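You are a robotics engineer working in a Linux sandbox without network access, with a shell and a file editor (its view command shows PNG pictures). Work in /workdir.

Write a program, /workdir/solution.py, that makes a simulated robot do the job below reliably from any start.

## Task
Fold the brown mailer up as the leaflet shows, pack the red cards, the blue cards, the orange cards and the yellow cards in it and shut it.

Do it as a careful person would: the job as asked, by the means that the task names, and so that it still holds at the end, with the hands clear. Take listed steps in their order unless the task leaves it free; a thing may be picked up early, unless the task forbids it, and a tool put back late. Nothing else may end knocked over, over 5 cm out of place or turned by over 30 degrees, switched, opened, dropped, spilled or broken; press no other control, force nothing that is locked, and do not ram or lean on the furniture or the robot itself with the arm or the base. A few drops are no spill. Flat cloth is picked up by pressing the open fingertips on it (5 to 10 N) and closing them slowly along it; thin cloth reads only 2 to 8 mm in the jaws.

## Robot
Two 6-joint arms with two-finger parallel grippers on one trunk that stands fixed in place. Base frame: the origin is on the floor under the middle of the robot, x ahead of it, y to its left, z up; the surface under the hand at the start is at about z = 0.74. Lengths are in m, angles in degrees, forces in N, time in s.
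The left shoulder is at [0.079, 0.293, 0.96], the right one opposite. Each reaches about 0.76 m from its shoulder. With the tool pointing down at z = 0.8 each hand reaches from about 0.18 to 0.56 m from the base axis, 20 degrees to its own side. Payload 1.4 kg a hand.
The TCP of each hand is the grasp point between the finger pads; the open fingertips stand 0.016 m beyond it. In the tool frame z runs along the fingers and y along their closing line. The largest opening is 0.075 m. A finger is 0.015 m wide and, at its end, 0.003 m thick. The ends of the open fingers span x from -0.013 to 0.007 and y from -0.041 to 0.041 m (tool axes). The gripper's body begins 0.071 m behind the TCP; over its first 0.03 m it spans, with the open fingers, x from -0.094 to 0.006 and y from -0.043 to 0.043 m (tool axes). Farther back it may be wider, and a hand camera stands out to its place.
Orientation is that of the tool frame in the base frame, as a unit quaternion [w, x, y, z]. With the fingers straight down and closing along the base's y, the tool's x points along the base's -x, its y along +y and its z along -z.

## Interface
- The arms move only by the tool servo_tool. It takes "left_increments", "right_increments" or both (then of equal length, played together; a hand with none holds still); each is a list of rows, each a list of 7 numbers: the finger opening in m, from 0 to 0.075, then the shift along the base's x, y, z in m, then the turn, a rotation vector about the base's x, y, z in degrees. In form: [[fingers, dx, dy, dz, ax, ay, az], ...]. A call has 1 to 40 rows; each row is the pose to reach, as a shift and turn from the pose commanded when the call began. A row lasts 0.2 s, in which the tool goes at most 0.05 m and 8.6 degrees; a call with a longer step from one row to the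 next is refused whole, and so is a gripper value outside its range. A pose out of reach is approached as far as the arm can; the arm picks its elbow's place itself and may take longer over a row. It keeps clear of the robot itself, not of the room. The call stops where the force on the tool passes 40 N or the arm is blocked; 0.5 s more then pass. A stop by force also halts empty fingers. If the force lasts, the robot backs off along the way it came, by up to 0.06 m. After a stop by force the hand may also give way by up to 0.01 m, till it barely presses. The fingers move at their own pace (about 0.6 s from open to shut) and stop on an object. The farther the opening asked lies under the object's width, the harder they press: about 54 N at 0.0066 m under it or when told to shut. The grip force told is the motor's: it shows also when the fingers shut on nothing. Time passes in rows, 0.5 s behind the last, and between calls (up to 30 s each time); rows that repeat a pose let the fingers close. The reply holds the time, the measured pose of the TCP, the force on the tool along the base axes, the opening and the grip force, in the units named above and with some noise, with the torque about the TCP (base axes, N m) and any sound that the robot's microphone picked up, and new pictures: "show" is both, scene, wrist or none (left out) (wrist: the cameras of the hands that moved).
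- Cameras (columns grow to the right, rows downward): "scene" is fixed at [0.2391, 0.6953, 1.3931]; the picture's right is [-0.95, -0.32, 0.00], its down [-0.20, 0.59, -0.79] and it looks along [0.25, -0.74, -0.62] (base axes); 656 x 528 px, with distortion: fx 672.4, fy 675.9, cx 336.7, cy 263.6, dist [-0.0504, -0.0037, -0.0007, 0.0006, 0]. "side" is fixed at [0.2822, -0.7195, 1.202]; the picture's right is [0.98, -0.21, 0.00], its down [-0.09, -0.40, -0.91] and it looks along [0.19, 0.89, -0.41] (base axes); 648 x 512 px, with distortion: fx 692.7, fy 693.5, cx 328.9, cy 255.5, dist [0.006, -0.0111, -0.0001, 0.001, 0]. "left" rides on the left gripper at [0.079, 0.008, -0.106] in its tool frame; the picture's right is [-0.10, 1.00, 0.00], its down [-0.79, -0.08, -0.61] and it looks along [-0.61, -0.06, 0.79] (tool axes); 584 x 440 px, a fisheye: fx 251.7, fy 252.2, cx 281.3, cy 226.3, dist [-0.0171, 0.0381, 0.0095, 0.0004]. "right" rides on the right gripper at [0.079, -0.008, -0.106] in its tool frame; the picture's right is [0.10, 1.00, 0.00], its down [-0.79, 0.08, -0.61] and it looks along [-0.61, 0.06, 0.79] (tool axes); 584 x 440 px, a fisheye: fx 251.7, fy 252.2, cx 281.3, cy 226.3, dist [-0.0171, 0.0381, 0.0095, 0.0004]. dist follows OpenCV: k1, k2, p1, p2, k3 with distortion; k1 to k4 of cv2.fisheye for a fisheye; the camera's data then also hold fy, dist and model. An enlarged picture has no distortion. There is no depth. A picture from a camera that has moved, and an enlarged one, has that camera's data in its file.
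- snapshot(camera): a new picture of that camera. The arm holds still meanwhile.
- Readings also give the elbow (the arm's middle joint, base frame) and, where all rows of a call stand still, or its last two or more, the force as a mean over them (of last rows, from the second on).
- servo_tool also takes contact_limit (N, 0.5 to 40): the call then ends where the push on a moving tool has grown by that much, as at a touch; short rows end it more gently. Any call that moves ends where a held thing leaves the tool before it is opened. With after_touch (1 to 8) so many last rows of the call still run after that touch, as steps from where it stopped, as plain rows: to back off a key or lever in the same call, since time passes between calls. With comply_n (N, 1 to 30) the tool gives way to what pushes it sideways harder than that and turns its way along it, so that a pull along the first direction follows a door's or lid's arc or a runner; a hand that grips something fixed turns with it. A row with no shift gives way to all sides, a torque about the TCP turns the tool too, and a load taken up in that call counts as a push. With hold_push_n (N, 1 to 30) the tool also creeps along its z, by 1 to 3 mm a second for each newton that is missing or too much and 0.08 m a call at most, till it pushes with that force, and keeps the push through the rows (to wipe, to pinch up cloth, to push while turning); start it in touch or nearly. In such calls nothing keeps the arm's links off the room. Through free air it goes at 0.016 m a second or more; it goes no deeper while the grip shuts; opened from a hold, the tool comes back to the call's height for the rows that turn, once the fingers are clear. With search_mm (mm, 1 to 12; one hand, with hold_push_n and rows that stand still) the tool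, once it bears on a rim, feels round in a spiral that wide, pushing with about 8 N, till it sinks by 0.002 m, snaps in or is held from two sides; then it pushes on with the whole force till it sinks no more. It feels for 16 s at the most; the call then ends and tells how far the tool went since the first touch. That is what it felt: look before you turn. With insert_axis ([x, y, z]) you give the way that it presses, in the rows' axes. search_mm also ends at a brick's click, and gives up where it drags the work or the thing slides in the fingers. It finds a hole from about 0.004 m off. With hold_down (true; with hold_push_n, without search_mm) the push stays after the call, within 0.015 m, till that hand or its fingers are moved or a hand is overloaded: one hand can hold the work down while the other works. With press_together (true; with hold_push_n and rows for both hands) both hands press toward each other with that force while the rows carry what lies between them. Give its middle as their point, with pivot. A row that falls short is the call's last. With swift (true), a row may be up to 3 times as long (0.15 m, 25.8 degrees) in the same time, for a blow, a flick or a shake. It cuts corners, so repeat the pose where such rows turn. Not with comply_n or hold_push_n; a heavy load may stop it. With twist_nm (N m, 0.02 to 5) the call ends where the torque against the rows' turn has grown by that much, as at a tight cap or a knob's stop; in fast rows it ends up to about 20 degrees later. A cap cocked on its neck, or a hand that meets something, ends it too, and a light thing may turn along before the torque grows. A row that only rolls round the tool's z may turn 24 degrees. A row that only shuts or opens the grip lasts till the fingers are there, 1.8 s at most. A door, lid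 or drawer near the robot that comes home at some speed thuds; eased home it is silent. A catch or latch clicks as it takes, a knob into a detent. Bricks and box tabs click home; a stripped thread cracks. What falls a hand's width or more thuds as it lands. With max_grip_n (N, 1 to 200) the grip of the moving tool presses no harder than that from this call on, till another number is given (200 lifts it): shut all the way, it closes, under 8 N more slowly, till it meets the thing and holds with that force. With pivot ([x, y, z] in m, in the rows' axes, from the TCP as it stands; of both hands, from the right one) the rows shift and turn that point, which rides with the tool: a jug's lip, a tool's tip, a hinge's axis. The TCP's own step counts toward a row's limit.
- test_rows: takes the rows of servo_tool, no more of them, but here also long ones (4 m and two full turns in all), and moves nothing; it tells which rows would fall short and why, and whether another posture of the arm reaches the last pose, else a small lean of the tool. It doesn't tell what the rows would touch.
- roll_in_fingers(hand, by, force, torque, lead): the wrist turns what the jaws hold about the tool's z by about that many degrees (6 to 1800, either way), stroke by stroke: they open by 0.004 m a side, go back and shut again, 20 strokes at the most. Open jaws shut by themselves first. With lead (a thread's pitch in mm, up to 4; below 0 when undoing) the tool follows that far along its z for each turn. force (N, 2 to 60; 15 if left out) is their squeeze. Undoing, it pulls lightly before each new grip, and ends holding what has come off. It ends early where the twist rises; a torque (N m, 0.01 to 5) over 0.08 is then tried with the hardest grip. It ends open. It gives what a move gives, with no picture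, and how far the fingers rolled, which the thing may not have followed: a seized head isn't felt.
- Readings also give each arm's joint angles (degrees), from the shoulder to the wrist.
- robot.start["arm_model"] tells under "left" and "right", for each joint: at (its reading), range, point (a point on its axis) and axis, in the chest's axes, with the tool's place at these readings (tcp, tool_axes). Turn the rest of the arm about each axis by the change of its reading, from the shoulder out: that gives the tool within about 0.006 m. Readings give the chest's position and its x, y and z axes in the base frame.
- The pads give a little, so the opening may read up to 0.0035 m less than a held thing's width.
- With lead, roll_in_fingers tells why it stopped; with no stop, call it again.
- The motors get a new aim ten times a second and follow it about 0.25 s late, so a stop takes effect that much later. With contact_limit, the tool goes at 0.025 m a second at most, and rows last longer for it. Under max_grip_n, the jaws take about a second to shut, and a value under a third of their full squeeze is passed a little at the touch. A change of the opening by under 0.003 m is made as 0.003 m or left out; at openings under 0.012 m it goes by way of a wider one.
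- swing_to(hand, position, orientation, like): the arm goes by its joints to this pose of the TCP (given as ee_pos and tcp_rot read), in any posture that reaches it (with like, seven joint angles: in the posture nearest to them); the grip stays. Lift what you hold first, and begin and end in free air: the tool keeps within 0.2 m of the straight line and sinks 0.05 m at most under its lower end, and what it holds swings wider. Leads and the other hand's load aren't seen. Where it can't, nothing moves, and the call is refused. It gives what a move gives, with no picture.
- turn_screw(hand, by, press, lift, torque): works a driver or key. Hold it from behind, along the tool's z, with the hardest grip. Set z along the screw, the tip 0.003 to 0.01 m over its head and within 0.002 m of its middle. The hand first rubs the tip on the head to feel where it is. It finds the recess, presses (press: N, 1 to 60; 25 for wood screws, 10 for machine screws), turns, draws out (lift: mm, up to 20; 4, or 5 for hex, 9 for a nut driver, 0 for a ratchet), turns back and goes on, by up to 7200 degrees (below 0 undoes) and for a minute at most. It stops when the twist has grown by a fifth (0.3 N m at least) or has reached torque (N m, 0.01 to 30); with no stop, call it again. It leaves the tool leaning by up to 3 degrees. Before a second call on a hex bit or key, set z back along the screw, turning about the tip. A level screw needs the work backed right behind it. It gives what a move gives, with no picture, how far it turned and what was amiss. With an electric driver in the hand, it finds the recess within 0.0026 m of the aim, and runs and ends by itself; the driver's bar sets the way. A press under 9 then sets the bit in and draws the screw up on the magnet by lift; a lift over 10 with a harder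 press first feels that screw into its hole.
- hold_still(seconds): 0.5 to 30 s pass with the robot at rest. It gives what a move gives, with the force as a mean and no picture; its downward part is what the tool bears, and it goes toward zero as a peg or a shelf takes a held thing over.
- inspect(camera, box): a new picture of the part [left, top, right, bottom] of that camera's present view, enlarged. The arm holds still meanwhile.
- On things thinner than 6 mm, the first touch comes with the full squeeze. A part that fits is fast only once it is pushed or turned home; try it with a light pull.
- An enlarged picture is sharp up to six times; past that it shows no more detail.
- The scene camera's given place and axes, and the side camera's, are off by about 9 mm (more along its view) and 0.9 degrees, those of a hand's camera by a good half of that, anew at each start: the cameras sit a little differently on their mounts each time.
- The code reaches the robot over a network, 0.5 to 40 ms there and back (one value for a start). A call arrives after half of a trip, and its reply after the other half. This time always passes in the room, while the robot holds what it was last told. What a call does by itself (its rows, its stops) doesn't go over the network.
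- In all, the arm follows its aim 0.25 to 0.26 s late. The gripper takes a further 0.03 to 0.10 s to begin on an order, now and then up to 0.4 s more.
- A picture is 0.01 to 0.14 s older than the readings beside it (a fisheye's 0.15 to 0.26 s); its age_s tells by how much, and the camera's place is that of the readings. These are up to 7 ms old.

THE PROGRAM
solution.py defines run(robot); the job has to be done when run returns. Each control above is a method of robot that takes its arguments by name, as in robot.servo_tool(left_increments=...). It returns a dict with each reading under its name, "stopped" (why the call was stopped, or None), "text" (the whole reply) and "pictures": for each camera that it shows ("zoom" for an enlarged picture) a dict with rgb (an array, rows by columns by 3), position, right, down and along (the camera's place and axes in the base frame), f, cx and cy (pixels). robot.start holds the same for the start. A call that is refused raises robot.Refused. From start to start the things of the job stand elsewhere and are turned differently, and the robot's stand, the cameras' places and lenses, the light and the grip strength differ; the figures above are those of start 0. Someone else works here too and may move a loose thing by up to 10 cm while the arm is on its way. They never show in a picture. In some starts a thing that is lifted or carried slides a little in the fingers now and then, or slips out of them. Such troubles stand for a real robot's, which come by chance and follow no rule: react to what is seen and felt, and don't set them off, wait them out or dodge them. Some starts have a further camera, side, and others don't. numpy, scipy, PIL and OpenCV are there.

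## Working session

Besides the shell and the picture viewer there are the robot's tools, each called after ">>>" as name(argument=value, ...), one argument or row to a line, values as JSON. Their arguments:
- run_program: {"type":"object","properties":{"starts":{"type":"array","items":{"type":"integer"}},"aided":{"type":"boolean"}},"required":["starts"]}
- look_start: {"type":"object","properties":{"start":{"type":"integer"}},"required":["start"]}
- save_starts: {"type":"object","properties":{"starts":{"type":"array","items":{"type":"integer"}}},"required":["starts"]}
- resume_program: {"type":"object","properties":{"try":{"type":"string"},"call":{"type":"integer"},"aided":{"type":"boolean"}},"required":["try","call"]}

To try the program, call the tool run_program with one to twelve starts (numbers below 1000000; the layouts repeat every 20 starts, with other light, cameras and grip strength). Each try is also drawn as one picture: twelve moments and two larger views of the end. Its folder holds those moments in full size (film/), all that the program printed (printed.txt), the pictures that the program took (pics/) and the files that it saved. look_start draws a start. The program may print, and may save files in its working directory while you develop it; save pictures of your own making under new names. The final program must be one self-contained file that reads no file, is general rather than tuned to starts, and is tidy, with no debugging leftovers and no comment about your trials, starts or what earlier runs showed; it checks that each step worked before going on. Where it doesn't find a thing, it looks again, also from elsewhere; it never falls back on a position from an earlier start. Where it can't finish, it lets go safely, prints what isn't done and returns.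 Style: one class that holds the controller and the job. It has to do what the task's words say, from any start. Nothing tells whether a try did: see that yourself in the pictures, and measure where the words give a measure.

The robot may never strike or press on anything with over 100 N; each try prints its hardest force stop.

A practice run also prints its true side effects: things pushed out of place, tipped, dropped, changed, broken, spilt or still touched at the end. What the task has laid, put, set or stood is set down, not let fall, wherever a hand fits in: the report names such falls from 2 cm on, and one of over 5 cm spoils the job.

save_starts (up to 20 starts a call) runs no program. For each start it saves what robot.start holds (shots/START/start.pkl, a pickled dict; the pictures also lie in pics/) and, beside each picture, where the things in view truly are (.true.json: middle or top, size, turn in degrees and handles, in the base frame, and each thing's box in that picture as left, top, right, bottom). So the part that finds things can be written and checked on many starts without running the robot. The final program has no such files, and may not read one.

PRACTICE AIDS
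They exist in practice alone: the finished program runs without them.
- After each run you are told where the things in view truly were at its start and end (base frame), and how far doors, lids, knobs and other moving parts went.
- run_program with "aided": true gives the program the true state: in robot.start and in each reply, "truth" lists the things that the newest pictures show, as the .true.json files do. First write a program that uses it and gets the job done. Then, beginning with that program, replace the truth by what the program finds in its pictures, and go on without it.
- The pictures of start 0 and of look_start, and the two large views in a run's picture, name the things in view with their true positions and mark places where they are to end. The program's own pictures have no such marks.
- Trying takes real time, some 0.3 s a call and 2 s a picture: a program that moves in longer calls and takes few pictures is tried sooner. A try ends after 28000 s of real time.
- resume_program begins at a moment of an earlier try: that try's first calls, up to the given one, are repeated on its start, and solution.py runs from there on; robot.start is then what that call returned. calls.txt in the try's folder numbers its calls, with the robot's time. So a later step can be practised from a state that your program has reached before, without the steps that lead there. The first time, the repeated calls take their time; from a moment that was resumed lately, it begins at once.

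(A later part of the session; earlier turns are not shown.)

```bash
cd /workdir; cat src/25_pack.py src/90_dev.py
```

```text
    # ---- Packs ----

    def obstacles(self, but):
        """Maps of how high things stand within reach of a finger and of the hand's bulk, without one pack."""
        things = panel_corners(self.box, self.angles) + [pack_corners(T) for colour, T in self.packs.items() if colour != but]
        heights = np.max([self.ground] + [footprint([P]) * (P[:, 2].max() - TABLE) for P in things], 0)
        return [TABLE + cv2.dilate(heights, cv2.getStructuringElement(cv2.MORPH_ELLIPSE, (n, n))) for n in (3, 13)]

    def passable(self, s, ways, obstacles):
        """Whether the arm can go through the way points with its hand clear of things."""
        poses = [blend(a.pose, b.pose, t) for a, b in zip([self.goal[s]] + ways, ways) for t in (1 / 3, 2 / 3, 1)]
        fingers = finger_points(ways[-1].grip)[::3]
        for T in poses[::-1]:
            F, B = apply(T, fingers), apply(T, BULK[:, :3])
            if (F[:, 2] < on_map(obstacles[0], F)).any() or (B[:, 2] - BULK[:, 3] < on_map(obstacles[1], B) + 5).any():
                return False
        q, (low, high) = self.joints(s), self.arm[s]['range'].T
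        for T in poses:
            q, reached = self.solve(s, T, q)
            if not reached or (np.minimum(q - low, high - q) < JOINT_MARGIN).any():
                return False
        return True

    def side_of(self, T):
        return LEFT if T[1, 3] > self.station[1, 3] else RIGHT

    def grasp(self, s, T, tilt, grip=59.0):
        """The way point with the fingers astride a pack, leaning along it."""
        R = T[:3, :3] @ lean(s, 0, tilt)
        return Way(pose(R, apply(T, 3 * W) - R @ (TIP - 6 * W)), grip, np.zeros(3))

    def grasps(self, T, tilts, obstacles):
        """The hands, the pack's poses (it is the same after half a turn) and the tilts that would do."""
        for s in (self.side_of(T), -self.side_of(T)):
            for tilt in tilts:
                for held in sorted((T, nudged(T, 180 * np.r_[0, 0, 0, W])), key=lambda T: -T[0, 0] + s * T[1, 0]):
                    if self.passable(s, self.route(s, self.grasp(s, held, tilt), 150), obstacles):
                        yield s, held, tilt

    def busy(self):
        """Where the blank and the hands need the table while the mailer is folded."""
        x, y = self.near[:2, 3]
        zones = (200, 468, -228, 228), (360, 420, -262, 262), (200, 515, -158, 158), (200, x + 325, -155, 0), (200, 800, -120, 120)
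        sweep = [P for t in np.linspace(0, 1, 5) for P in panel_corners(blend(self.box, self.station, t), self.angles)]
        return footprint([[(a, y + b) for a in zone[:2] for b in zone[2:]] for zone in zones] + sweep) > 0

    def spots(self, s, taken, toward):
        """Poses for a pack on the free table: near a point, and turned so that the hand can lean outward."""
        free = grown(self.table, -4) & ~grown(taken | (self.ground > 0), 6) & (GRID[..., 0] > 360)
        outline = PACK * [(x, y, 0) for x in np.linspace(-1, 1, 7) for y in np.linspace(-1, 1, 5)]
        places, found = GRID[::2, ::2][free[::2, ::2]] + PACK[2] * W, []
        for swing in range(-30, 91, 15):
            R = turn(W, -s * swing)
            fit = places[on_map(free, places[:, None] + outline @ R.T).all(1)]
            cost = np.linalg.norm(fit[:, :2] - toward, axis=1) + 0.3 * abs(swing) + np.maximum(0, fit[:, 0] - 580 + abs(swing))
            found += [(cost[i], pose(R, fit[i])) for i in np.argsort(cost)[:150:6]]
        return [P for _, P in sorted(found, key=lambda spot: spot[0])]

    def pick(self, colour, s, held, tilt):
        """Tells whether the pack was still there and is now in the fingers."""
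        self.make_room(s)
        self.move({s: self.route(s, self.shifted(self.grasp(s, held, tilt), 55 * W), 150)}, speed=160, rest=1)
        if not self.find_packs([self.view(s)], [colour]):
            return False
        T = self.packs[colour]
        T = T if T[:3, 0] @ held[:3, 0] > 0 else nudged(T, 180 * np.r_[0, 0, 0, W])
        self.note('pick', colour, s, tilt, (T - held)[:2, 3])
        if np.linalg.norm(apply(T, 30 * U) - apply(held, 30 * U)) > 12:
            return False
        self.move({s: self.shifted(self.grasp(s, T, tilt), 18 * W)}, speed=80, rest=1)
        self.settle(s)
        self.move({s: self.grasp(s, T, tilt)}, speed=50, rest=1)
        self.move({s: self.grasp(s, T, tilt, 0)}, speed=400, rest=6, max_grip_n=12)
        if not self.holds_pack(s):
            self.let_go(s)
            return False
        self.move({s: self.shifted(self.goal[s], 26 * W)}, speed=60)
        return True

    def holds_pack(self, s):
        self.note('opening', self.opening(s))
        return 38 < self.opening(s) < 52

    def set_down(self, s, carry, down):
        """Carries a pack through the way points, and lays it down unless it has left the fingers."""
        self.move({s: carry}, speed=100, rest=1)
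        if self.holds_pack(s):
            self.settle(s)
            self.move({s: down + [self.shifted(down[-1], push=-1.5 * W)]}, speed=40, rest=1)
        self.let_go(s)

    def let_go(self, s):
        free = self.shifted(self.goal[s], grip=52)
        self.move({s: free}, speed=400, rest=3, max_grip_n=200)
        self.move({s: free._replace(pose=free.pose @ pose(np.eye(3), -70 * W))}, speed=70)

    def shift_pack(self, colour, taken, toward):
        """Moves a pack off the taken part of the table, toward a point. Tells whether there was a way."""
        obstacles = self.obstacles(colour)
        taken = taken | covered([T for name, T in self.packs.items() if name != colour], 8)
        grasps = list(islice(self.grasps(self.packs[colour], TILTS, obstacles), 3))
        for s, held, tilt in grasps:
            reach = self.route(s, self.grasp(s, held, tilt), 150)
            for spot in self.spots(s, taken, toward):
                down = self.grasp(s, spot, tilt)
                if self.passable(s, reach + [self.shifted(way, 26 * W) for way in (reach[-1], down)] + [down], obstacles):
                    self.note('shift', colour, held[:2, 3], spot[:2, 3], np.degrees(rotvec(spot[:3, :3])[2]))
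                    if self.pick(colour, s, held, tilt):
                        self.set_down(s, [self.shifted(down, rise * W, 0) for rise in (26, 10)], [down._replace(grip=0)])
                        self.packs[colour] = spot
                    return True
        return not grasps and self.drag_pack(colour, obstacles)

    def drag_pack(self, colour, obstacles):
        """Draws a pack that no hand can grasp into the open with a fingertip. Tells whether there was a way."""
        def distance(P):
            return np.linalg.norm(P[:2, 3] - self.handy(s))

        T = self.packs[colour]
        s, here = self.side_of(T), covered([T], 8)
        goals = [nudged(T, [*far * turn(W, a)[0], 0, 0, 0]) for far in range(30, 210, 25) for a in range(0, 360, 10)]
        for goal in sorted(goals, key=distance)[:120]:
            track = footprint([np.r_[pack_corners(T), pack_corners(goal)]]) > here
            if (obstacles[0][track] > TABLE).any() or not self.table[track].all():
                continue
            if distance(goal) > distance(T) - 40 and not any(self.grasps(goal, TILTS, obstacles)):
                continue
            for tilt in DRAG_TILTS:
                R = lean(s, *tilt)
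                on, there = (Way(pose(R, apply(P, PACK[2] * W) - R @ TIP), 0, np.zeros(3)) for P in (T, goal))
                reach = self.route(s, self.shifted(on, 10 * W), 150)
                if self.passable(s, reach + [self.shifted(there, 10 * W)], obstacles):
                    self.note('drag', colour, T[:2, 3], goal[:2, 3], tilt)
                    pull = 3 * unit((goal - T)[:3, 3]) - 6 * W
                    self.make_room(s)
                    self.move({s: reach}, speed=160)
                    self.move({s: [on, on._replace(push=-6 * W), on._replace(push=pull), there._replace(push=pull), there, there, self.shifted(there, 30 * W)]}, speed=50)
                    self.packs[colour] = goal
                    return True
        return False

    def handy(self, s):
        """Where a hand picks up best."""
        return 430, self.station[1, 3] + s * 200

    def lying_on(self, taken):
        """The packs that lie on a part of the table, the farthest first."""
        found = [colour for colour, T in self.packs.items() if (covered([T]) & grown(taken, -4)).any()]
        return sorted(found, key=lambda colour: -self.packs[colour][0, 3])

    def evict(self, taken, but=()):
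        """Moves one of the packs off a part of the table. Tells whether there was a way."""
        return any(self.shift_pack(colour, taken, self.packs[colour][:2, 3]) for colour in self.lying_on(taken) if colour not in but)

    def clear_table(self):
        """Moves the packs that lie in the way of the folding; where there is no room, first their neighbours."""
        for _ in range(10):
            busy = self.busy()
            crowding = self.lying_on(busy)
            wanted = (spot for T in map(self.packs.get, crowding) for spot in self.spots(self.side_of(T), busy, T[:2, 3])[:40])
            if not (self.evict(busy) or any(self.evict(busy | covered([spot], 10), crowding) for spot in wanted)):
                self.note('left crowding', list(crowding)) if crowding else 0
                return
            self.look()

    def look_inside(self):
        """Finds the packs in the box from above it."""
        s = LEFT if self.box[1, 3] > 0 else RIGHT
        self.make_room(s)
        self.move({s: self.route(s, self.way((-95, 0, 215), lean(s, 0, 16, 25), 75, self.mount[s][:3, 3]), 115)}, rest=1)
        view, floor = self.view(s), footprint(panel_corners(self.box, {})[:1]) > 0
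        self.log('inside', ([(view.picture, view.eye, view.play)], self.box, dict(self.angles), ()))
        for colour in COLOURS:
            T = None if MOCK else find_pack([view], colour, floor)
            if T is not None and on_map(floor, T[:3, 3]):
                self.packed[colour] = inv(self.box) @ T
                self.packs.pop(colour, None)
        self.note('inside', *[(c, T[:2, 3].round().tolist(), round(np.degrees(np.arctan(-T[0, 0] / T[1, 0])))) for c, T in self.packed.items()])

    def pack(self, colour):
        """Lays a pack in its quarter of the box. The hand leans away from the nearer wall to keep its fingers off it."""
        u, roll = (30, -16) if COLOURS.index(colour) < 2 else (-26, 11)
        side = (LEFT, RIGHT)[COLOURS.index(colour) % 2]
        for s, held, tilt in self.grasps(self.packs[colour], PACKING_TILTS, self.obstacles(colour)):
            def at(u, v, rise, roll=roll):
                T = pose(turn(V, roll) @ turn(W, -s * 90), [u, v, HALF + PACK[2] * cos(roll) + PACK[1] * sin(abs(roll)) + rise])
                return self.grasp(s, self.box @ T, tilt, 0)

            if self.pick(colour, s, held, tilt):
                carry = [at(0, s * 200, 26, 0), at(0, s * 160, 66, 0), at(u / 2, side * 41, 66), at(u, side * 41, 24)]
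                self.set_down(s, carry, [at(u, side * 41, 4), at(u, side * 34.5, 0)])
                self.look_inside()
                if MOCK: self.packed[colour] = self.packs.pop(colour)
            return True
        return False


import pickle, json, time, os
np.set_printoptions(precision=1, suppress=True, linewidth=170)
MOCK = False
import builtins
def print(*a, file=None, tell=False):
    if MOCK or tell: builtins.print(*a, file=file)
    if not MOCK:
        with open('log.txt', 'a') as f: builtins.print(*a, file=f)
CFG = json.load(open('/workdir/src/cfg.json'))
NAMES = {'front wall': 'front', 'back wall': 'back', 'lid': 'lid', 'tuck flap': 'flap', 'lid flap': 'flap', 'flap': 'flap'}
for _s in HAND:
    for _a, _b in (('back ear', 'back ear'), ('front ear', 'front ear'), ('outer wall', 'outer'), ('wall top', 'top'), ('inner wall', 'inner'), ('lid wing', 'wing')):
        NAMES[HAND[_s] + ' ' + _a] = (_b, _s)
def short(n): return n if isinstance(n, str) else ''.join(w[0] for w in n[0].split()) + 'LR'[n[1] < 0]
class Proxy:
    def __init__(s, robot): s._r = robot; s.n = 0; s.start = robot.start; s.Refused = robot.Refused
    def __getattr__(s, name):
        f = getattr(s._r, name)
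        def g(**kw):
            s.n += 1; r = f(**kw)
            odd = [l for l in r['text'].split('\n') if name == 'servo_tool' and not l.startswith(('t:', 'left_', 'right_', 'chest', 'left joints allow', 'right joints allow', 'stops so far'))]
            if odd: print('NOTE', s.n, [o[:230] for o in odd])
            if name == 'hold_still' and hasattr(s, 'job'): s.job.reading = r
            return r
        return g
class Dev(MailerPacker):
    def dev_hook(self, *a): pass
    def trace(self, panel, a, f, off):
        true = ''
        if CFG.get('truth', 1) and not MOCK and len(self.traced) % 3 == 2 and CFG.get('trace'): self.peek(None, at=apply(panel_poses(self.angles)[panel], PANELS[panel].point), cams=('scene',)); true = '=%.0f' % self.fresh.get(panel, -99) + (',%.0f,%.0f' % tuple(self.fresh.get((k, panel[1]), -99) for k in ('top', 'inner')) if panel[0] == 'outer' else '')
        self.traced.append('%.0f%s/%.1f(%.0f,%.0f)' % (a, true, f, *off[:2]))
    def bend(self, s, panel, *a, **k):
        self.traced = []; r = super().bend(s, panel, *a, **k)
        if not MOCK: print('  B', short(panel), ' '.join(self.traced))
        return r
    def load(self, s): return np.full(3, 1e-9) * 0 + [0, 0, 1e-9] if MOCK else super().load(s)
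    def log(self, tag, data):
        if not MOCK: pickle.dump(data, open('log_%03d_%s.pkl' % (self.robot.n, tag), 'wb'))
    def set_gauge(self):
        if MOCK or not CFG.get('truth', 1): return
        self.peek(None); self.gauge = self.box @ inv(self.true_box); D = inv(self.true_box) @ self.box
        print('gauge', D[:3, 3], '%.1f' % np.degrees(rotvec(D[:3, :3])[2]), 'near', self.near[:2, 3])
    def calibrate(self):
        if MOCK: self.tour(); return []
        return super().calibrate()
    def survey(self, views):
        if MOCK:
            self.__dict__.update(pickle.load(open('/workdir/tmp/maps/%d.pkl' % self.robot._r.tag, 'rb'))); self.station = self.near; self.ground[GRID[..., 0] < 175] = 125; return
        super().survey(views); self.set_gauge()
        self.log('map', {k: getattr(self, k) for k in ('table', 'ground', 'near', 'far', 'packs', 'box')})
    def find_packs(self, views, colours=COLOURS):
        return True if MOCK else super().find_packs(views, colours)
    def view(self, s):
        return View(None, None, None, None) if MOCK else super().view(s)
    def holds_pack(self, s): return MOCK or super().holds_pack(s)
    def look(self, *creases, hands=HAND):
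        if MOCK: return self.park(*hands)
        super().look(*creases, hands=hands)
        if not CFG.get('truth', 1):
            return print('#%d look %.2f' % (self.robot.n, self.share), self.box[:2, 3], '%.1f' % np.degrees(rotvec(self.box[:3, :3])[2]), ' '.join('%s %.0f' % (short(k), self.angles[k]) for k in creases))
        box, angles, packs = self.box, dict(self.angles), dict(self.packs); self.peek(None)
        for k in angles:
            if k not in self.fresh: self.true_angles[k] = angles[k]
        D = inv(self.gauge @ self.true_box) @ box; T = self.true_angles
        print('#%d look %.2f at' % (self.robot.n, self.share), box[:2, 3].round(), '%.0f' % np.degrees(rotvec(box[:3, :3])[2]), 'err', D[:2, 3], '%.1f' % np.degrees(rotvec(D[:3, :3])[2]),
              ' '.join('%s %.0f' % (short(k), T.get(k, 0)) + '(%+.0f)' % (angles[k] - T.get(k, 0)) * (k in self.fresh) for k in angles if k in creases or abs(angles[k] - T.get(k, 0)) > 4))
        self.log('truth', (self.gauge @ self.true_box, dict(T), set(self.fresh), {c: self.seen.get(c + ' cards') for c in COLOURS}, self.gauge))
        if CFG.get('truth', 1) == 2: self.box = self.gauge @ self.true_box; self.angles = {k: T.get(k, 0) for k in angles}
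    def note(self, *a): print(*[np.round(x, 1) if isinstance(x, (float, np.ndarray)) else x for x in a])
    def zoom(self, cam, half=190, at=(30, 0, 45)):
        p = self.first['pictures'][cam]
        C = pose(np.stack([p['right'], p['down'], p['along']], 1), 1000 * np.array(p['position']))
        P = apply(inv(C) @ self.box, at); u = P[:2] / P[2] * p['f'] + [p['cx'], p['cy']]; r = half * p['f'] / P[2]; h, w = p['rgb'].shape[:2]
        out = self.robot.inspect(camera=cam, box=[int(max(0, u[0] - r)), int(max(0, u[1] - r * .8)), int(min(w, u[0] + r)), int(min(h, u[1] + r * .8))])
        if not MOCK: cv2.imwrite('z%d.jpg' % self.robot.n, out['pictures']['zoom']['rgb'][..., ::-1])
        return out
    def peek(self, tag, half=230, at=(50, 0, 45), cams=('scene', 'side')):
        if MOCK or not CFG.get('truth', 1): return
        A, seen = {}, {}
        for cam in cams:
            if cam not in self.first['pictures']: continue
            for t in self.zoom(cam, half, at).get('truth') or []:
                seen[t['name']] = t
                if 'now' in t: A[NAMES.get(t['name'][13:], t['name'])] = t['now']
        self.fresh = A; self.true_angles = {**getattr(self, 'true_angles', {}), **A}; self.seen = {**getattr(self, 'seen', {}), **seen}
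        m = seen.get('brown mailer'); where = ''
        if m:
            self.true_box = self.box_of(seen); D = inv(self.box) @ self.gauge @ self.true_box
            where = 'off %s %.1f tilt %s' % (D[:2, 3], np.degrees(rotvec(D[:3, :3])[2]), m['tilt'])
        old = getattr(self, 'told', {}); self.told = dict(self.true_angles)
        if tag: print('#%d t%.0f %s:' % (self.robot.n, self.reading['t'], tag), ' '.join('%s %.0f' % (short(k), v) for k, v in sorted(A.items(), key=lambda kv: short(kv[0])) if abs(v - old.get(k, 0)) > 2), where)
    def tell(self, tag, s):
        if MOCK or not CFG.get('truth', 1): return
        D = inv(self.box) @ self.gauge @ self.true_box
        print('   #%d %s:' % (self.robot.n, tag), ' '.join('%s %.0f' % (short(k), self.fresh[k]) for k in ('front', 'back', *((n, s) for n in ('front ear', 'back ear', 'outer', 'top', 'inner'))) if k in self.fresh), D[:2, 3].round(), '%.0f' % np.degrees(rotvec(D[:3, :3])[2]), 'tilt', self.seen['brown mailer']['tilt'])
    def tips(self, s, point=(0, 0, 8), r=95):
        p = self.first['pictures'][HAND[s]]; u = project(p, apply(inv(self.mount[s]), point))
        out = self.robot.inspect(camera=HAND[s], box=[int(u[0] - r), int(u[1] - r * .6), int(u[0] + r), int(u[1] + r * .6)])
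        cv2.imwrite('z%d.jpg' % self.robot.n, out['pictures']['zoom']['rgb'][..., ::-1]); return self.robot.n
    def wrench(self, s, point):
        q = self.joints(s); T, P, A = self.chain(s, q)
        torque = (self.solve(s, self.aim[s], q)[0] - self.drive[s][1] - q) / SERVO_GIVE
        J = np.c_[np.cross(A, apply(T, point) - P) / 1000, A]; w = np.linalg.lstsq(J, torque, rcond=1e-3)[0]
        true = self.stand @ self.chain(s, q + self.slack(s, q) - DRIVE_GIVE * torque)[0]
        return self.box[:3, :3].T @ w[:3], self.box[:3, :3].T @ w[3:], inv(self.box) @ true, np.degrees(q)
    def box_of(self, seen):
        m = seen['brown mailer']; P, Q = [[0, 0]], [m['centre'][:2]]
        for n, t in seen.items():
            k = NAMES.get(n[13:])
            if k and 'pivot' in t:
                pn = PANELS[k]; T = panel_poses(self.true_angles)[pn.parent]
                if pn.parent == 'base' or (pn.parent in ('back', ) and abs(self.true_angles.get('back', 0)) < 1 and k == 'lid') or k[0] == 'top': P.append(apply(T, pn.point)[:2]); Q.append(t['pivot'][:2])
        P, Q = np.array(P, float), 1000 * np.array(Q); yaw = np.radians(m['yaw'] + 90)
        if len(P) > 2:
            p, q = P - P.mean(0), Q - Q.mean(0); y2 = np.arctan2((p[:, 0] * q[:, 1] - p[:, 1] * q[:, 0]).sum(), (p * q).sum()); yaw += np.clip(y2 - yaw, -0.009, 0.009)
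        R = rot(yaw * W); return pose(R, [*(Q.mean(0) - R[:2, :2] @ P.mean(0)), 741.5])
    def checkpoint(self, name):
        if MOCK: return
        pickle.dump(({k: ({s: tuple(w) for s, w in v.items()} if k == 'goal' else v) for k, v in self.__dict__.items() if k not in ('robot', 'dev_hook')}, self.robot.n), open('ck_%s.pkl' % name, 'wb'))
        print('== checkpoint', name, 'call', self.robot.n)
def run(robot):
    robot = Proxy(robot)
    if CFG.get('resume'):
        job = Dev.__new__(Dev); d, robot.n = pickle.load(open('/workdir/runs/%s/ck_%s.pkl' % tuple(CFG['resume']), 'rb')); job.__dict__.update(d); job.robot = robot; job.reading = robot.start; job.goal = {s: Way(*w) for s, w in job.goal.items()}
        for k in ('locked', 'packed'): job.__dict__.setdefault(k, {})
    else:
        job = Dev(robot); job.first = robot.start; job.true_angles = {}
        job.gauge = np.eye(4)
        if MOCK: job.box = job.box_of({t['name']: t for t in robot.start['truth']})
        job.log('start', robot.start)
    env = dict(globals(), j=job); robot.job = job
    for i, step in enumerate(CFG['steps']):
        if step.startswith('@'): job.checkpoint(step[1:])
        else:
            try: exec(open('/workdir/src/' + step[1:]).read() if step[0] == '<' else step, env)
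            except Setback as e: print('SETBACK', robot.n, step, e, tell=True); break
            except Exception:
                import traceback; print('CRASH', robot.n, step, traceback.format_exc()[-600:], tell=True); break
    print('END call %d t %.0f' % (robot.n, job.reading['t']), tell=True)
```

```bash
cd /workdir; sed -n 1,290p src/30_fold.py
```

```text
    # ---- Holding ----

    def place(self, way):
        return apply(inv(self.box) @ way.pose, TIP)

    def route(self, s, way, height, wide=None):
        """Way points that rise to a height, go round the mailer that wide, and come down to the way point."""
        ways = [self.shifted(w, max(0, height - self.place(w)[2]) * (W - np.clip(w.pose[0, 3] / 150 - 3.2, 0, 0.7) * U))
                for w in (self.goal[s], way)]
        if wide:
            ways[1:1] = [self.shifted(w, max(0, wide - s * self.place(w)[1]) * s * V) for w in ways]
        return ways + [way]

    def hold_down(self, s, spot, R, span=0, slant=20, force=20.0):
        way = self.way([*spot, HALF], R, span, CORNER)
        self.move({s: self.route(s, self.shifted(way, 16 * W - slant * U), 75) + [self.shifted(way, 9 * W)]})
        self.move({s: [way, self.shifted(way, push=-force * W)]}, speed=60)

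    def lift_off(self, s, slant=12):
        here = self.shifted(self.goal[s])
        self.move({s: [here, here, self.shifted(here, 12 * W)]}, speed=80)
        above = self.shifted(here, 75 * W - slant * U)
        self.move({s: [self.shifted(here, 18 * W - slant * U), above, self.shifted(above, max(0, 130 - s * self.place(here)[1]) * s * V)]})

    def park(self, *hands, ahead=0):
        """Takes hands up beside the mailer, where their cameras see all of it."""
        x, y = np.clip(self.box[:2, 3], (300, -60), (400, 70))
        ways = {}
        for s in hands:
            R = lean(s, 0, 25, 50 + ahead / 2)
            ways[s] = self.route(s, Way(pose(R, [x - 20 + ahead, y + s * 165, TABLE + 150] - R @ TIP), 75, np.zeros(3)), 150)
        self.move(ways, speed=160, rest=1)

    # ---- Creasing ----

    def pinch_up(self, s, edge, inward, R, length, force, angle):
        """Raises a flat panel with one hand: one fingertip presses on the card beyond the crease while
        the other squeezes the panel's edge and rolls it up. Tells whether the edge stayed on the pad."""
        across = V * np.sign(inward @ R[:, 1])
        foot = edge + (length + 74) / 2 * inward + HALF * W

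        def at(a, grip, push=0.0):
            reach = foot - edge - length * ((1 - cos(a)) * inward + sin(a) * W) + HALF * W
            span = 75 if grip == 75 else np.linalg.norm(reach)
            roll = rot(np.cross(W, inward) * np.arctan2(-reach[2], reach @ inward))
            way = self.way(foot, roll @ R, grip, CORNER + across * span / 2, -push * W)
            return way._replace(at=CORNER + across * span / 5)

        self.move({s: self.route(s, self.shifted(at(0, 75), 10 * W), 75)})
        self.settle(s)
        self.move({s: [at(0, 75), at(0, 75, force)]}, speed=50, rest=1)
        self.move({s: at(0, 20, force)}, speed=400, rest=7, max_grip_n=0.55 * force)
        first = self.opening(s)
        if first > length:
            self.move({s: [at(a, 20, force) for a in np.linspace(0, angle, 5)[1:]]}, speed=18, rest=2)
        held = first > length and self.opening(s) > length - 6
        self.note('pinch', first, self.opening(s), self.tip(s, CORNER - across * self.opening(s) / 2)[2])
        self.move({s: self.goal[s]._replace(grip=75)}, speed=400, rest=3, max_grip_n=200)
        loose = self.shifted(self.goal[s])
        self.move({s: [loose, self.shifted(loose, 12 * W - 6 * inward), self.shifted(at(8, 75), 40 * W - 8 * inward)]}, speed=80)
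        return held

    def bend(self, s, panel, at, first, most, limit=14.0, by_side=True):
        """Folds a crease with the way points at(angle), where the finger lies over the panel's side edge
        or its far edge. The arm is soft, so at each step it pushes as hard as it was pushed back at
        the last, square to the contact so as not to slip. Gives the angle reached."""
        axis, reached, force = PANELS[panel].axis, first, 0.0
        self.move({s: at(first)}, speed=60)
        for _ in range(30):
            angle = reached + np.clip((most - reached) / 3, 5, 12)
            way, T = at(angle), panel_poses({**self.angles, panel: angle})[panel]
            normal, outward = T[:3, 2], T[:3, :3] @ np.cross(W, axis)
            edge = outward if by_side else T[:3, :3] @ axis
            finger = unit(np.cross(np.cross(edge, self.box[:3, :3].T @ way.pose[:3, 2]), edge))
            push = unit(normal - 0.1 * outward - 0.8 * min(0, normal @ finger) * finger)
            self.move({s: self.shifted(way, push=force * push)}, speed=70)
            lever = (apply(inv(T), self.place(way)) - PANELS[panel].point) @ np.cross(W, axis)
            lag = (self.place(way) - self.tip(s)) @ push / (push @ normal)
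            reached, force = max(reached, angle - np.degrees(lag / max(lever, 35))), max(0, self.load(s) @ push)
            self.angles[panel] = max(first, 0.654 * reached - 8)
            self.trace(panel, reached, force, T[:3, :3].T @ (self.tip(s) - self.place(way)))
            if reached > most - 3 or force > limit:
                break
        return reached

    def set_crease(self, s, panel, at, first, most, rest, away, **options):
        """Folds a crease, holds it so that it springs back less, and takes the finger away."""
        most = self.bend(s, panel, at, first, most, **options)
        self.move({s: self.goal[s]._replace(push=0.75 * self.goal[s].push)})
        self.peek('pressed', at=(100, 0, 20))
        self.dwell(30)
        back = [at(a) for a in np.linspace(max(most, rest), rest, 7)]
        self.move({s: back + [self.shifted(back[-1], away)]}, speed=80)

    def fold_over(self, s, panel, crease, length, R, hold, most):
        """Gets a pad behind a panel's raised edge and folds the panel over while the other hand holds:
        first by its edge, then by its face."""
        inward, first = np.cross(PANELS[panel].axis, W), max(12, self.angles[panel] - 15)
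        pad, slope = TIP - V * 20 * np.sign(inward @ R[:, 1]), np.degrees(np.arcsin(inward @ R[:, 2]))

        def at(a):
            along, normal = sin(a) * W - cos(a) * inward, -sin(a) * inward - cos(a) * W
            bite = 14 * (sin(slope) * inward - cos(slope) * W if a < 90 - slope else -along)
            place = crease + length * along + HALF * normal + bite
            return self.way(place + max(0, 2 - place[2]) * W, R, 40, pad)

        self.move({s: self.route(s, self.shifted(at(first), 25 * W - 18 * inward), 45) + [self.shifted(at(first), 4 * W - 10 * inward)]}, speed=90)
        self.hold_down(-s, *hold)
        self.move({s: self.shifted(at(first), -6 * inward)}, speed=60)
        self.set_crease(s, panel, at, first, most, 60, 48 * W - 8 * inward, by_side=False)
        self.lift_off(-s)

    def dwell(self, seconds):
        """Card that is held folded springs back less."""
        for _ in range(round(seconds / 30)):
            self.reading = self.robot.hold_still(seconds=30)

    def make_room(self, s):
        """Takes the other hand out to its own side."""
        other = self.goal[-s]
        rise, shift = max(0, 85 - self.place(other)[2]) * W, max(0, 190 + s * self.place(other)[1]) * -s * V
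        self.move({-s: [self.shifted(other, rise), self.shifted(other, rise + shift)]})

    def lift_panel(self, name, least, s, edge, inward, R, length, force, angle=40):
        """Gets a flat panel's edge off the table, so that a finger finds room under it."""
        def attempt(_):
            self.arrange()
            self.make_room(s)
            held = self.pinch_up(s, edge, inward, R, length, force, angle - max(0, self.angles.get(name, 0)))
            self.angles[name] = 12 if held else 3
            self.look(name)

        self.insist(lambda: self.angles.get(name, 0) > least, attempt, 'a panel does not come off the table', 5)

    def crease_wing(self, s, most):
        name = 'wing', s
        self.lift_panel(name, 6, s, np.array([200, s * 130, 0]), -s * V, lean(s, 0, 33), 48, 20, 36)
        self.fold_over(s, name, np.array([200, s * 82, 0]), 48, lean(s, 20, 33), ((185, -s * 26), lean(-s, 22, 25)), most)
        self.look(name)

    def lift_side(self, s):
        self.lift_panel(('inner', s), 8.5, s, np.array([0, s * 213.2, 0]), -s * V, lean(s, 0, 15), 59, 20, 45)

    def crease_front_wall(self, s, most):
        self.lift_panel('front', 6, s, np.array([-121.7, s * 40, 0]), U, lean(s, 0, 20, 90), 57.7, 26)
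        self.fold_over(s, 'front', np.array([-64, s * 22, 0]), 57.7, lean(s, -18, 38, 90), ((23, -s * 30), lean(-s, -2, 36, 90), 0, 0, 25), most)
        self.angles.update({('front ear', s): -20, ('front ear', -s): -20})
        self.look('front', ('front ear', s), ('front ear', -s))

    def slide(self, target):
        """Draws the blank over the table with a fingertip on each side wall."""
        def spot(s, box, height=0.0, push=(0, 0, 0)):
            R, u = lean(s, 0, 4, 80), np.clip(285 - apply(self.box, s * 135 * V)[0], 10, 50)
            return Way(pose(R, apply(box, (u, s * 135, HALF + height)) - R @ TIP), 0, np.array(push, float))

        press = -12 * W
        self.move({s: self.route(s, spot(s, self.box, 9), 75) for s in HAND})
        self.move({s: [spot(s, self.box), spot(s, self.box, 0, press)] for s in HAND}, speed=40, rest=1)
        drag = {s: press + 6 * unit((spot(s, target).pose - spot(s, self.box).pose)[:3, 3] + 1e-6) for s in HAND}
        self.move({s: [spot(s, blend(self.box, target, t), 0, drag[s]) for t in np.linspace(0, 1, 5)] for s in HAND}, speed=60, rest=1)
        self.move({s: [spot(s, target, 0, press), spot(s, target), spot(s, target, 75)] for s in HAND}, speed=80)
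        self.box = target

    def sweep(self, panel, angle, spot, R, gap=0.0, grip=0.0, finger=(1, -1)):
        """The way point behind a panel whose crease is at that angle."""
        return self.against({**self.angles, panel: angle}, panel, spot, R, grip, finger, gap)

    def above_table(self, way, height=1.5):
        low = apply(inv(self.box) @ way.pose, finger_points(way.grip))[:, 2].min()
        return way._replace(pose=self.shifted(way, max(0, height - HALF - low) * W).pose)

    def wing_grip(self, s, grip=0.0, back=0.0, pitch=0.0, rise=0.0, force=0.0):
        """The way point astride an upright wing, for the back wall's angle and the lid's pitch; the force bends the wall."""
        lid = panel_poses({'back': back, 'lid': pitch - back})['lid']
        way = self.way(apply(lid, (148, s * (82 + 15 * cos(self.angles['wing', s])), 19.5 + rise)), lid[:3, :3] @ lean(s), grip, np.zeros(3), force * (cos(back) * W - sin(back) * U))
        return way._replace(at=apply(inv(way.pose) @ self.box @ lid, (105, s * (82 - 35 * sin(back)), 0)))

    def crease_flap(self, s, most):
        """One hand lifts a flat lid by its wing, so that the other gets a finger under the flap."""
        def at(a, gap=0.0):
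            spot = np.interp(a, [25, 90], [285, 280]), s * np.interp(a, [15, 50, 150], [60, 57, 52])
            R, grip = lean(s, np.interp(a, [50, 130], [62, 45]), 18), np.interp(a, [100, 140], [40, 0])
            return self.above_table(self.sweep('flap', a, spot, R, gap, grip, (s,)))

        first = max(15, self.angles.get('flap', 0))
        start = at(first, gap=1)
        self.move({s: self.route(s, self.shifted(start, 22 * s * V + 5 * W), 75, 130)})
        if self.angles.get('flap', 0) < 15:
            self.move({-s: self.route(-s, self.wing_grip(-s, 40, rise=58), 62) + [self.wing_grip(-s, 40)]})
            self.move({-s: self.wing_grip(-s)}, speed=60, rest=4)
            self.move({-s: self.wing_grip(-s, pitch=2.5, rise=15)}, speed=60, rest=1)
            self.peek('lifted', at=(200, 0, 20))
            self.move({s: start}, speed=50, rest=1)
            self.peek('under', at=(200, 0, 20))
            self.move({-s: [self.wing_grip(-s, grip, pitch=2, rise=9) for grip in (0, 30)]}, speed=60, rest=2)
            self.peek('freed', at=(200, 0, 20))
            self.move({-s: self.wing_grip(-s, 30, rise=62)})
        self.hold_down(-s, (197, s * 15), lean(-s, 28, 28), slant=0, force=26)
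        self.peek('held', at=(200, 0, 20))
        self.set_crease(s, 'flap', at, first, most, 45, 50 * s * V + 50 * W)
        self.lift_off(-s)
        self.look('flap')

    def crease_back_wall(self, s, most):
        """Takes the lid by a wing and carries it over the base, nearly level: that folds the back wall
        forward and the lid back, out of the hands' way. Then draws the blank to the station."""
        at = partial(self.wing_grip, s)
        R, first = lean(-s, 12, 34, 90), self.angles.get('back', 0)
        pitch = first + self.angles.get('lid', 0)
        self.move({s: self.route(s, at(40, first, pitch, 58), 62) + [at(40, first, pitch)]})
        self.hold_down(-s, (-22, -s * 21), R, slant=0, force=26)
        self.move({s: at(0, first, pitch)}, speed=60, rest=4)
        self.note('wing grip', self.opening(s))
        arc = np.linspace(first, most, 10)[1:]
        force = np.interp(arc, [30, 70], [9.5, 7.3])
        self.move({s: [at(0, a, a / 12, 0, f) for a, f in zip(arc, force)],
                   -s: [self.shifted(self.goal[-s], push=0.85 * f * sin(a) * U - 26 * W) for a, f in zip(arc, force)]}, speed=60, rest=2)
        self.peek('z')
        self.dwell(30)
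        self.move({s: [at(0, a, 12) for a in np.linspace(most, 92, 5)], -s: self.shifted(self.goal[-s], push=-18 * W)}, speed=60, rest=2)
        self.lift_off(-s, slant=0)
        self.make_room(s)
        self.angles.update(back=88, lid=-75)
        self.box = self.station = self.far
        self.move({s: at(0, 92, 12)}, speed=70, rest=2)
        self.move({s: at(30, 92, 12)}, speed=100, rest=2)
        self.move({s: at(30, 92, 12, 55)})
        self.angles.update({'back': 75, 'lid': -70, ('back ear', s): -10, ('back ear', -s): -10})
        self.look('back', 'lid', ('back ear', s), ('back ear', -s))

    def crease_ear(self, s, end, most):
        """Folds an ear in past the right angle; `end` is 1 at the back and -1 at the front."""
        name = ('back ear' if end > 0 else 'front ear', s)

        def at(a, gap=0.0):
            R = lean(s, 52, 32) if end > 0 else lean(s, np.interp(a, [100, 140], [-12, 0]), 38, 90)
            return self.sweep(name, a, (end * 87, s * 135), R, gap)

        first = self.angles.get(name, 0)
        start = at(first, gap=12)
        self.hold_base(-s)
        self.move({s: self.route(s, self.shifted(start, 30 * s * V + 25 * W), 85, 175) + [start]})
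        self.set_crease(s, name, at, first, most, 65, 45 * s * V + 25 * W, limit=6)
        self.lift_off(-s, slant=0)
        self.look(name, name[0].split()[0], 'lid')

    def hold_base(self, s):
        self.hold_down(s, (-14, s * 34), lean(s, 0, 28, 84), slant=0, force=18)

    def hold_ear(self, s):
        """Takes a back ear and presses it onto the base, which sets the back wall upright."""
        ear, first = ('back ear', s), self.angles['back']

        def at(a, grip=0.0, down=0.0):
            place = apply(panel_poses({**self.angles, 'back': a})[ear], (92, s * 130, 0))
            return self.way(place, turn(V, 90 - a) @ lean(s, 0, 32, 90 - self.angles[ear]), grip, TIP, -down * W)

        self.move({s: self.route(s, self.shifted(at(first, 36), 42 * W), 90)})
        self.settle(s)
        self.move({s: at(first, 36)}, speed=80)
        self.move({s: at(first)}, speed=60, rest=3)
        self.move({s: [at(a, 0, 5) for a in np.linspace(first, 90, 4)] + [at(90, 0, 16)]}, speed=50)
        self.angles['back'] = 90
        self.note('ear grip', self.opening(s))

    def stand_front(self, s):
        """Nudges the front wall upright, or its ear would prop up the side wall's top."""
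        at = partial(self.sweep, 'front', spot=(-107, s * 28), R=lean(s, -10, 36, 90))
        start = at(self.angles['front'], gap=10)
        self.move({s: self.route(s, start, 85)})
        self.move({s: self.shifted(at(94), push=1.2 * U)}, speed=50)
        self.dwell(30)
        self.peek('front', half=130, at=(-30, 0, 40))
        self.move({s: start}, speed=50)
        self.angles['front'] = 88

    def on_wall(self, s, down):
        """The way point with the upper finger pressing on a side wall's top, and the lower one beside the wall."""
        pad = TIP - s * V * 21
        return self.way((32, s * 77, 54), lean(s, 61, 9), 42, pad, -down * (W + 0.06 * s * V))._replace(at=pad - 12 * W)

    def show(self, s, tag):
        self.note(self.tip(s, TIP - s * V * self.opening(s) / 2), self.load(s), self.tip(-s, TIP - s * V * self.opening(-s) / 2), self.opening(-s), self.heard)
        self.peek(None, half=130, at=(0, s * 40, 50), cams=CFG.get('cams', ('scene', 'side')))
        self.tell(tag, s)

    def raise_side(self, s):
        """Swings a side wall up against the ears, and bends its top over them."""
        outer, inner, skew = ('outer', s), ('inner', s), 0 if self.locked else 0.2
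```

```bash
cd /workdir; sed -n 290,560p src/30_fold.py
```

```text
        def behind(angle, top, inward=0.0, down=0.0):
            shape = {outer: angle, ('top', s): top, inner: self.angles[inner] + min(angle, 5)}
            spot = np.interp(angle, [30, 90], [0, 30]), s * np.interp(angle, [0, 30, 70], [208, 194, 170])
            R = lean(s, np.interp(angle, [20, 80], [44, 59]), 8)
            way = self.above_table(self.against(shape, inner, spot, R, np.interp(angle, [60, 90], [0, 48]), (-s,)), 2)
            return self.shifted(way, push=inward * (skew * U - s * V) - down * W)

        if self.angles.get(outer, 0) < 25:
            self.move({s: self.route(s, self.shifted(behind(0, 0), 18 * s * V + 6 * W), 85, 200) + [self.shifted(behind(0, 0), 12 * s * V)]})
            self.settle(s)
            self.bend(s, outer, lambda a: behind(a, min(a, 6)), 0, 84, 7, by_side=False)
            self.show(s, 'risen')
            over = [behind(90, *stage) for stage in ((15, 7, 4), (30, 6, 9), (50, 3, 11), (70, 1, 12))]
        else:
            self.move({s: self.route(s, self.shifted(self.on_wall(s, 0), 55 * s * V + 10 * W), 85, 200)})
            over = [self.shifted(self.on_wall(s, 0), 12 * W - 4 * s * V, push=-2 * s * V)]
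        self.move({s: over + [self.on_wall(s, 12)]}, speed=40, rest=1)
        self.angles.update({outer: 70, ('top', s): 50, inner: 70})
        self.show(s, 'over')

    def latch_side(self, s):
        """The far hand leaves its hold and pinches the side wall flat; the near hand presses the tabs
        into their slots. Tells whether they clicked."""
        def astride(v, w, down=0.0, gap=0.0):
            grip = 94.8 - v + gap
            return self.way((-16, s * v, w), lean(s, 0, 34), grip, TIP - s * V * grip / 2, -down * W)

        loose, self.heard = self.shifted(self.goal[-s]), []
        free = loose._replace(grip=30) if self.place(loose)[2] > 10 else loose
        rise = (85 - self.place(loose)[2]) * W
        self.move({-s: [loose, loose, free, free, self.shifted(free, 15 * W), self.shifted(free, rise), astride(20, 85, gap=-30), astride(62, 76, gap=10)]}, speed=80)
        self.show(s, 'above')
        self.settle(-s)
        self.move({-s: [astride(62, 50, 2, 8), astride(63, 38, 6, 3), astride(65, 24, 4, 1), astride(68, 9, 3, 1)],
                   s: [self.on_wall(s, down) for down in (12, 12, 8, 4)]}, speed=40, rest=1)
        for down in (9, 15, 21):
            if self.tip(-s)[2] > 16:
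                self.show(s, 'stuck')
                self.move({-s: astride(66, 9, down, 2)}, speed=40, rest=2)
        self.show(s, 'down')
        self.move({-s: [astride(68, 9, 3, 1), astride(76, 8, 1), astride(85.8, 8)], s: self.on_wall(s, 1)}, speed=30)
        for rest in (3, 10):
            for force, grip in ((3, 0), (16, 0), (20, 12), (25, 12), (29, 12)):
                self.move({s: self.on_wall(s, force), -s: self.goal[-s]._replace(grip=grip)}, speed=60, rest=rest)
                self.show(s, 'press %d' % force)
                if len(self.heard) > 1 or CFG.get('fail', 0) and force == 16 and CFG.pop('fail'):
                    return bool(self.heard)
        return bool(self.heard)

    def build_side(self, s):
        if self.angles.get(('outer', s), 0) < 25:
            self.arrange()
        if self.locked:
            self.hold_base(-s)
        else:
            self.hold_ear(-s)
            self.stand_front(s)
            self.look('front', hands=[s])
        self.raise_side(s)
        latched = self.latch_side(s) or MOCK
        free = self.shifted(self.goal[-s], grip=30 if latched else 60)
        self.move({-s: free, s: self.on_wall(s, 6)}, speed=100, rest=3, max_grip_n=200)
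        self.move({-s: [self.shifted(free, 70 * W - 16 * U), self.shifted(free, 75 * W - 16 * U - 120 * s * V)]}, speed=80)
        loose = self.on_wall(s, 0)
        self.move({s: [loose, loose, self.shifted(loose, 9 * W + 8 * s * V), self.shifted(loose, 25 * W + 70 * s * V)]}, speed=80)
        walls = 'front', 'back', *((name, s) for name in ('outer', 'top', 'inner', 'front ear', 'back ear'))
        if latched:
            self.locked.update(dict.fromkeys(walls, 90))
            self.angles.update(self.locked)
        self.look(*(name for name in walls if name not in self.locked), 'lid')

    def wall_grip(self, s, ahead, grip, rise=0.0, down=0.0):
        return self.way((-27 - rise / 4, s * 90, 42 + rise), lean(s, 0, ahead), grip, TIP, -down * W)

    def carry_box(self, s, station):
        self.move({s: self.route(s, self.wall_grip(s, 25, 30, 35), 85) + [self.wall_grip(s, 25, 30)]})
        self.move({s: self.wall_grip(s, 25, 0)}, speed=80, rest=3)
        self.box = station
        self.move({s: self.wall_grip(s, 25, 0)}, speed=60, rest=2)
        self.move({s: self.wall_grip(s, 25, 30)}, speed=80, rest=2)

    def lid_push(self, s, a, gap=0.0):
        spot = np.interp(a, [-30, 10], [208, 225]), s * np.interp(a, [-20, 30], [62, 30])
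        return self.sweep('lid', a, spot, lean(s, np.interp(a, [0, 30, 70], [58, 50, 35]), 12), gap)

    def raise_lid(self, s, most=28):
        """One hand holds a side wall while the other swings the lid up and past upright."""
        first = self.angles['lid']
        start, free, held = self.lid_push(s, first, gap=8), self.wall_grip(-s, 52, 30), self.wall_grip(-s, 52, 0)
        self.move({-s: free, s: self.route(s, self.shifted(start, 50 * s * V), 85, 170) + [start]})
        self.move({-s: [held, held, self.shifted(held, push=-8 * W)]}, speed=80, rest=2)
        self.bend(s, 'lid', partial(self.lid_push, s), first, most, 6)
        self.peek('raised', half=150, at=(0, 0, 80))
        self.move({s: [self.lid_push(s, most), self.lid_push(s, -10)]}, speed=80)
        self.move({-s: [held, free, free, self.shifted(free, 26 * W - 24 * U), self.shifted(free, 34 * W - 24 * U - 60 * s * V)]}, speed=80)
        self.angles['lid'] = 3

    def hold_wall(self, s, force=20):
        way = self.way((5, s * 91, 59.8), lean(s, 32, 10), 0, CORNER + s * 2.5 * V)
        self.move({s: [self.shifted(way, 20 * W + 50 * s * V), self.shifted(way, 7 * W)]}, speed=80, rest=1)
        self.settle(s)
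        self.move({s: [way, self.shifted(way, push=-force * W)]}, speed=40, rest=1)

    def bend_lid(self, s, most=76):
        self.set_crease(s, 'lid', partial(self.lid_push, s), 0, most, 22, 50 * W + 60 * s * V, limit=6)

    def ridge_grip(self, s, lid, flap, grip, out, pressing=True):
        """The way point with one fingertip on the lid and the other on the flap, astride their crease."""
        poses = panel_poses({**self.angles, 'lid': lid, 'flap': flap})
        (along, _, up), (down, _, front) = -poses['lid'][:3, :3].T, poses['flap'][:3, :3].T * [[1], [1], [-1]]
        R = lean(s, out, 28, 90)
        span = grip * R[:, 1] * np.sign(R[0, 1])
        behind, below = np.linalg.lstsq(np.c_[along, -down], span + HALF * (front - up), rcond=None)[0]
        on_flap = min(220, 4.5 * max(0, flap - self.angles['flap'])) / below
        on_lid = (min(234, 6 * max(0, lid - self.angles['lid'])) - on_flap * (below + 124.3 * cos(flap))) / (124.3 - behind)
        place = apply(poses['lid'], (246.6, 0, 0)) + behind * along + HALF * up - span / 2
        return self.way(place, R, grip, CORNER, -pressing * (on_flap * front + on_lid * up))

    def shut_lid(self, s, flap=112):
        def show(tag):
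            self.note(self.tip(s, CORNER), self.place(self.goal[s]), self.load(s), self.heard)
            self.peek(tag, half=130, at=(0, 0, 80))

        lid, rest = self.angles['lid'], self.angles['flap']
        start = self.ridge_grip(s, lid, rest, 48, 5)
        self.move({s: self.route(s, self.shifted(start, 25 * W), 175)})
        self.move({s: [start, self.ridge_grip(s, 50, (rest + flap) / 2, 45, -5), self.ridge_grip(s, 55, flap, 42, -12)]}, speed=40, rest=2)
        show('bent in')
        self.move({s: [self.ridge_grip(s, a, flap, 42, -15) for a in (62, 67, 72)] + [self.ridge_grip(s, 78, flap - 5, 42, -13)]}, speed=40, rest=2)
        show('entered')

        def on_lid(a, force, out=8):
            R = lean(s, out, 28, 90)
            lid = panel_poses({**self.angles, 'lid': a})['lid']
            return self.way(apply(lid, (212, 0, -HALF)), R, 42, CORNER + V * np.sign(R[0, 1]) * 21, force * lid[:3, 2])

        self.move({s: on_lid(80, 4, 0)}, speed=40, rest=2)
        show('let go')
        for force in (5, 9, 14):
            self.move({s: on_lid(90, force)}, speed=40, rest=3)
            show('press %d' % force)
        self.dwell(30)
        up = self.shifted(on_lid(90, 0), 80 * W + 20 * U)
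        self.move({s: [on_lid(90, 0), up, self.shifted(up, 190 * s * V)]}, speed=60)
        self.angles['lid'] = 90
        self.peek('shut', half=150, at=(0, 0, 80))

    # ---- The job ----

    def insist(self, done, attempt, failure, tries=4):
        for count in range(tries):
            if done():
                return
            try:
                attempt(count)
            except Stopped as stop:
                self.note('STOPPED', stop)
                self.back_off()
                self.look(*self.loose_creases())
        if not done():
            raise Setback(failure)

    def back_off(self):
        """Sets a held pack down, lets go, and draws the hands back along their fingers and up."""
        for s in HAND:
            if self.goal[s].grip == 0 and self.holds_pack(s):
                with suppress(Stopped):
                    self.move({s: self.shifted(self.goal[s], (4 - self.tip(s)[2]) * W)}, speed=25, contact_limit=6)
        for _ in range(3):
            loose = {s: Way(self.tool(s), min(75, self.opening(s) + 12), np.zeros(3)) for s in HAND}
            back = {s: way._replace(pose=way.pose @ pose(np.eye(3), -35 * W)) for s, way in loose.items()}
            with suppress(Stopped):
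                self.move(loose, speed=80, rest=3, max_grip_n=200)
                self.move({s: [way, self.shifted(way, max(0, 120 - self.place(way)[2]) * W)] for s, way in back.items()}, speed=60)
                return

    def at_station(self):
        off, (shift, angle) = inv(self.station) @ self.box, (36, 10) if self.locked else (14, 4)
        return np.linalg.norm(off[:2, 3]) < shift and off[0, 0] > cos(angle)

    def arrange(self):
        """Brings the mailer to its station, and clears the table round it while a side wall lies flat."""
        built = [s for s in HAND if ('outer', s) in self.locked]

        def attempt(_):
            if built:
                self.carry_box(built[0], self.station)
            else:
                self.slide(self.station)
            self.look()
            clear()

        def clear():
            if len(built) < 2:
                self.clear_table()

        clear()
        self.insist(self.at_station, attempt, 'the mailer does not slide into reach', 5)

    def crease(self, name, least, fold, most):
        """Folds a crease, farther each time, till it stays at the least angle."""
        def attempt(count):
            self.arrange()
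            fold(most + 7 * count)

        self.insist(lambda: self.angles.get(name, 0) >= least, attempt, 'a crease does not stay folded')

    def crease_lid(self):
        self.crease(('wing', LEFT), 83, partial(self.crease_wing, LEFT), 155)
        self.crease('flap', 58, partial(self.crease_flap, RIGHT), 108)
        self.crease(('wing', RIGHT), 83, partial(self.crease_wing, RIGHT), 155)

    def crease_walls(self):
        self.crease('back', 55, partial(self.crease_back_wall, LEFT), 144)
        self.crease('front', 75, partial(self.crease_front_wall, RIGHT), 152)
        for s in HAND:
            self.lift_side(s)

    def crease_ears(self):
        for s in HAND:
            for end, name in ((-1, 'front ear'), (1, 'back ear')):
                self.crease((name, s), 86, partial(self.crease_ear, s, end), 151)

    def build_sides(self, sides=(RIGHT, LEFT)):
        for s in sides:
            self.insist(lambda: ('outer', s) in self.locked, lambda _: self.build_side(s), 'a side wall does not latch')

    def pack_all(self):
        def attempt(colour, count):
            if colour not in self.packs or count % 4 == 3:
                self.packs.pop(colour, None)
                self.look_inside()
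                self.park(*HAND)
                self.find_packs([view for *_, view in self.tour(LOOKOUTS[-2:])])
                return
            self.arrange()
            T = self.packs[colour]
            handy, taken = self.handy(self.side_of(T)), grown(footprint(panel_corners(self.box, self.angles)), 50)
            approach = grown(footprint([[T[:2, 3], T[:2, 3] - (120, 0)]]), 45)
            if not (self.pack(colour) or self.shift_pack(colour, taken, handy) or self.evict(taken | approach, [colour])):
                raise Setback(f'no hand can get at the {colour} cards')
            self.look()

        for colour in COLOURS:
            self.insist(lambda: colour in self.packed, partial(attempt, colour), f'the {colour} cards are not in the mailer', 11)

    def close_box(self):
        def swing_up(_):
            self.carry_box(LEFT, self.station)
            self.raise_lid(RIGHT)
            self.look('lid')

        def shut(count):
            self.hold_wall(LEFT)
            self.look('lid', hands=[RIGHT])
            if self.angles['lid'] < 20:
                self.bend_lid(RIGHT)
                self.look('lid', 'flap', hands=[RIGHT])
            self.shut_lid(RIGHT)
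            self.lift_off(LEFT, slant=0)
            self.dwell(30)
            self.look('lid')

        self.station = pose(turn(W, -22), self.far[:3, 3])
        self.insist(lambda: self.angles['lid'] > -10 and self.at_station(), swing_up, 'the lid does not stay up')
        self.insist(lambda: self.angles['lid'] > 86, shut, 'the lid does not stay shut', 5)
```

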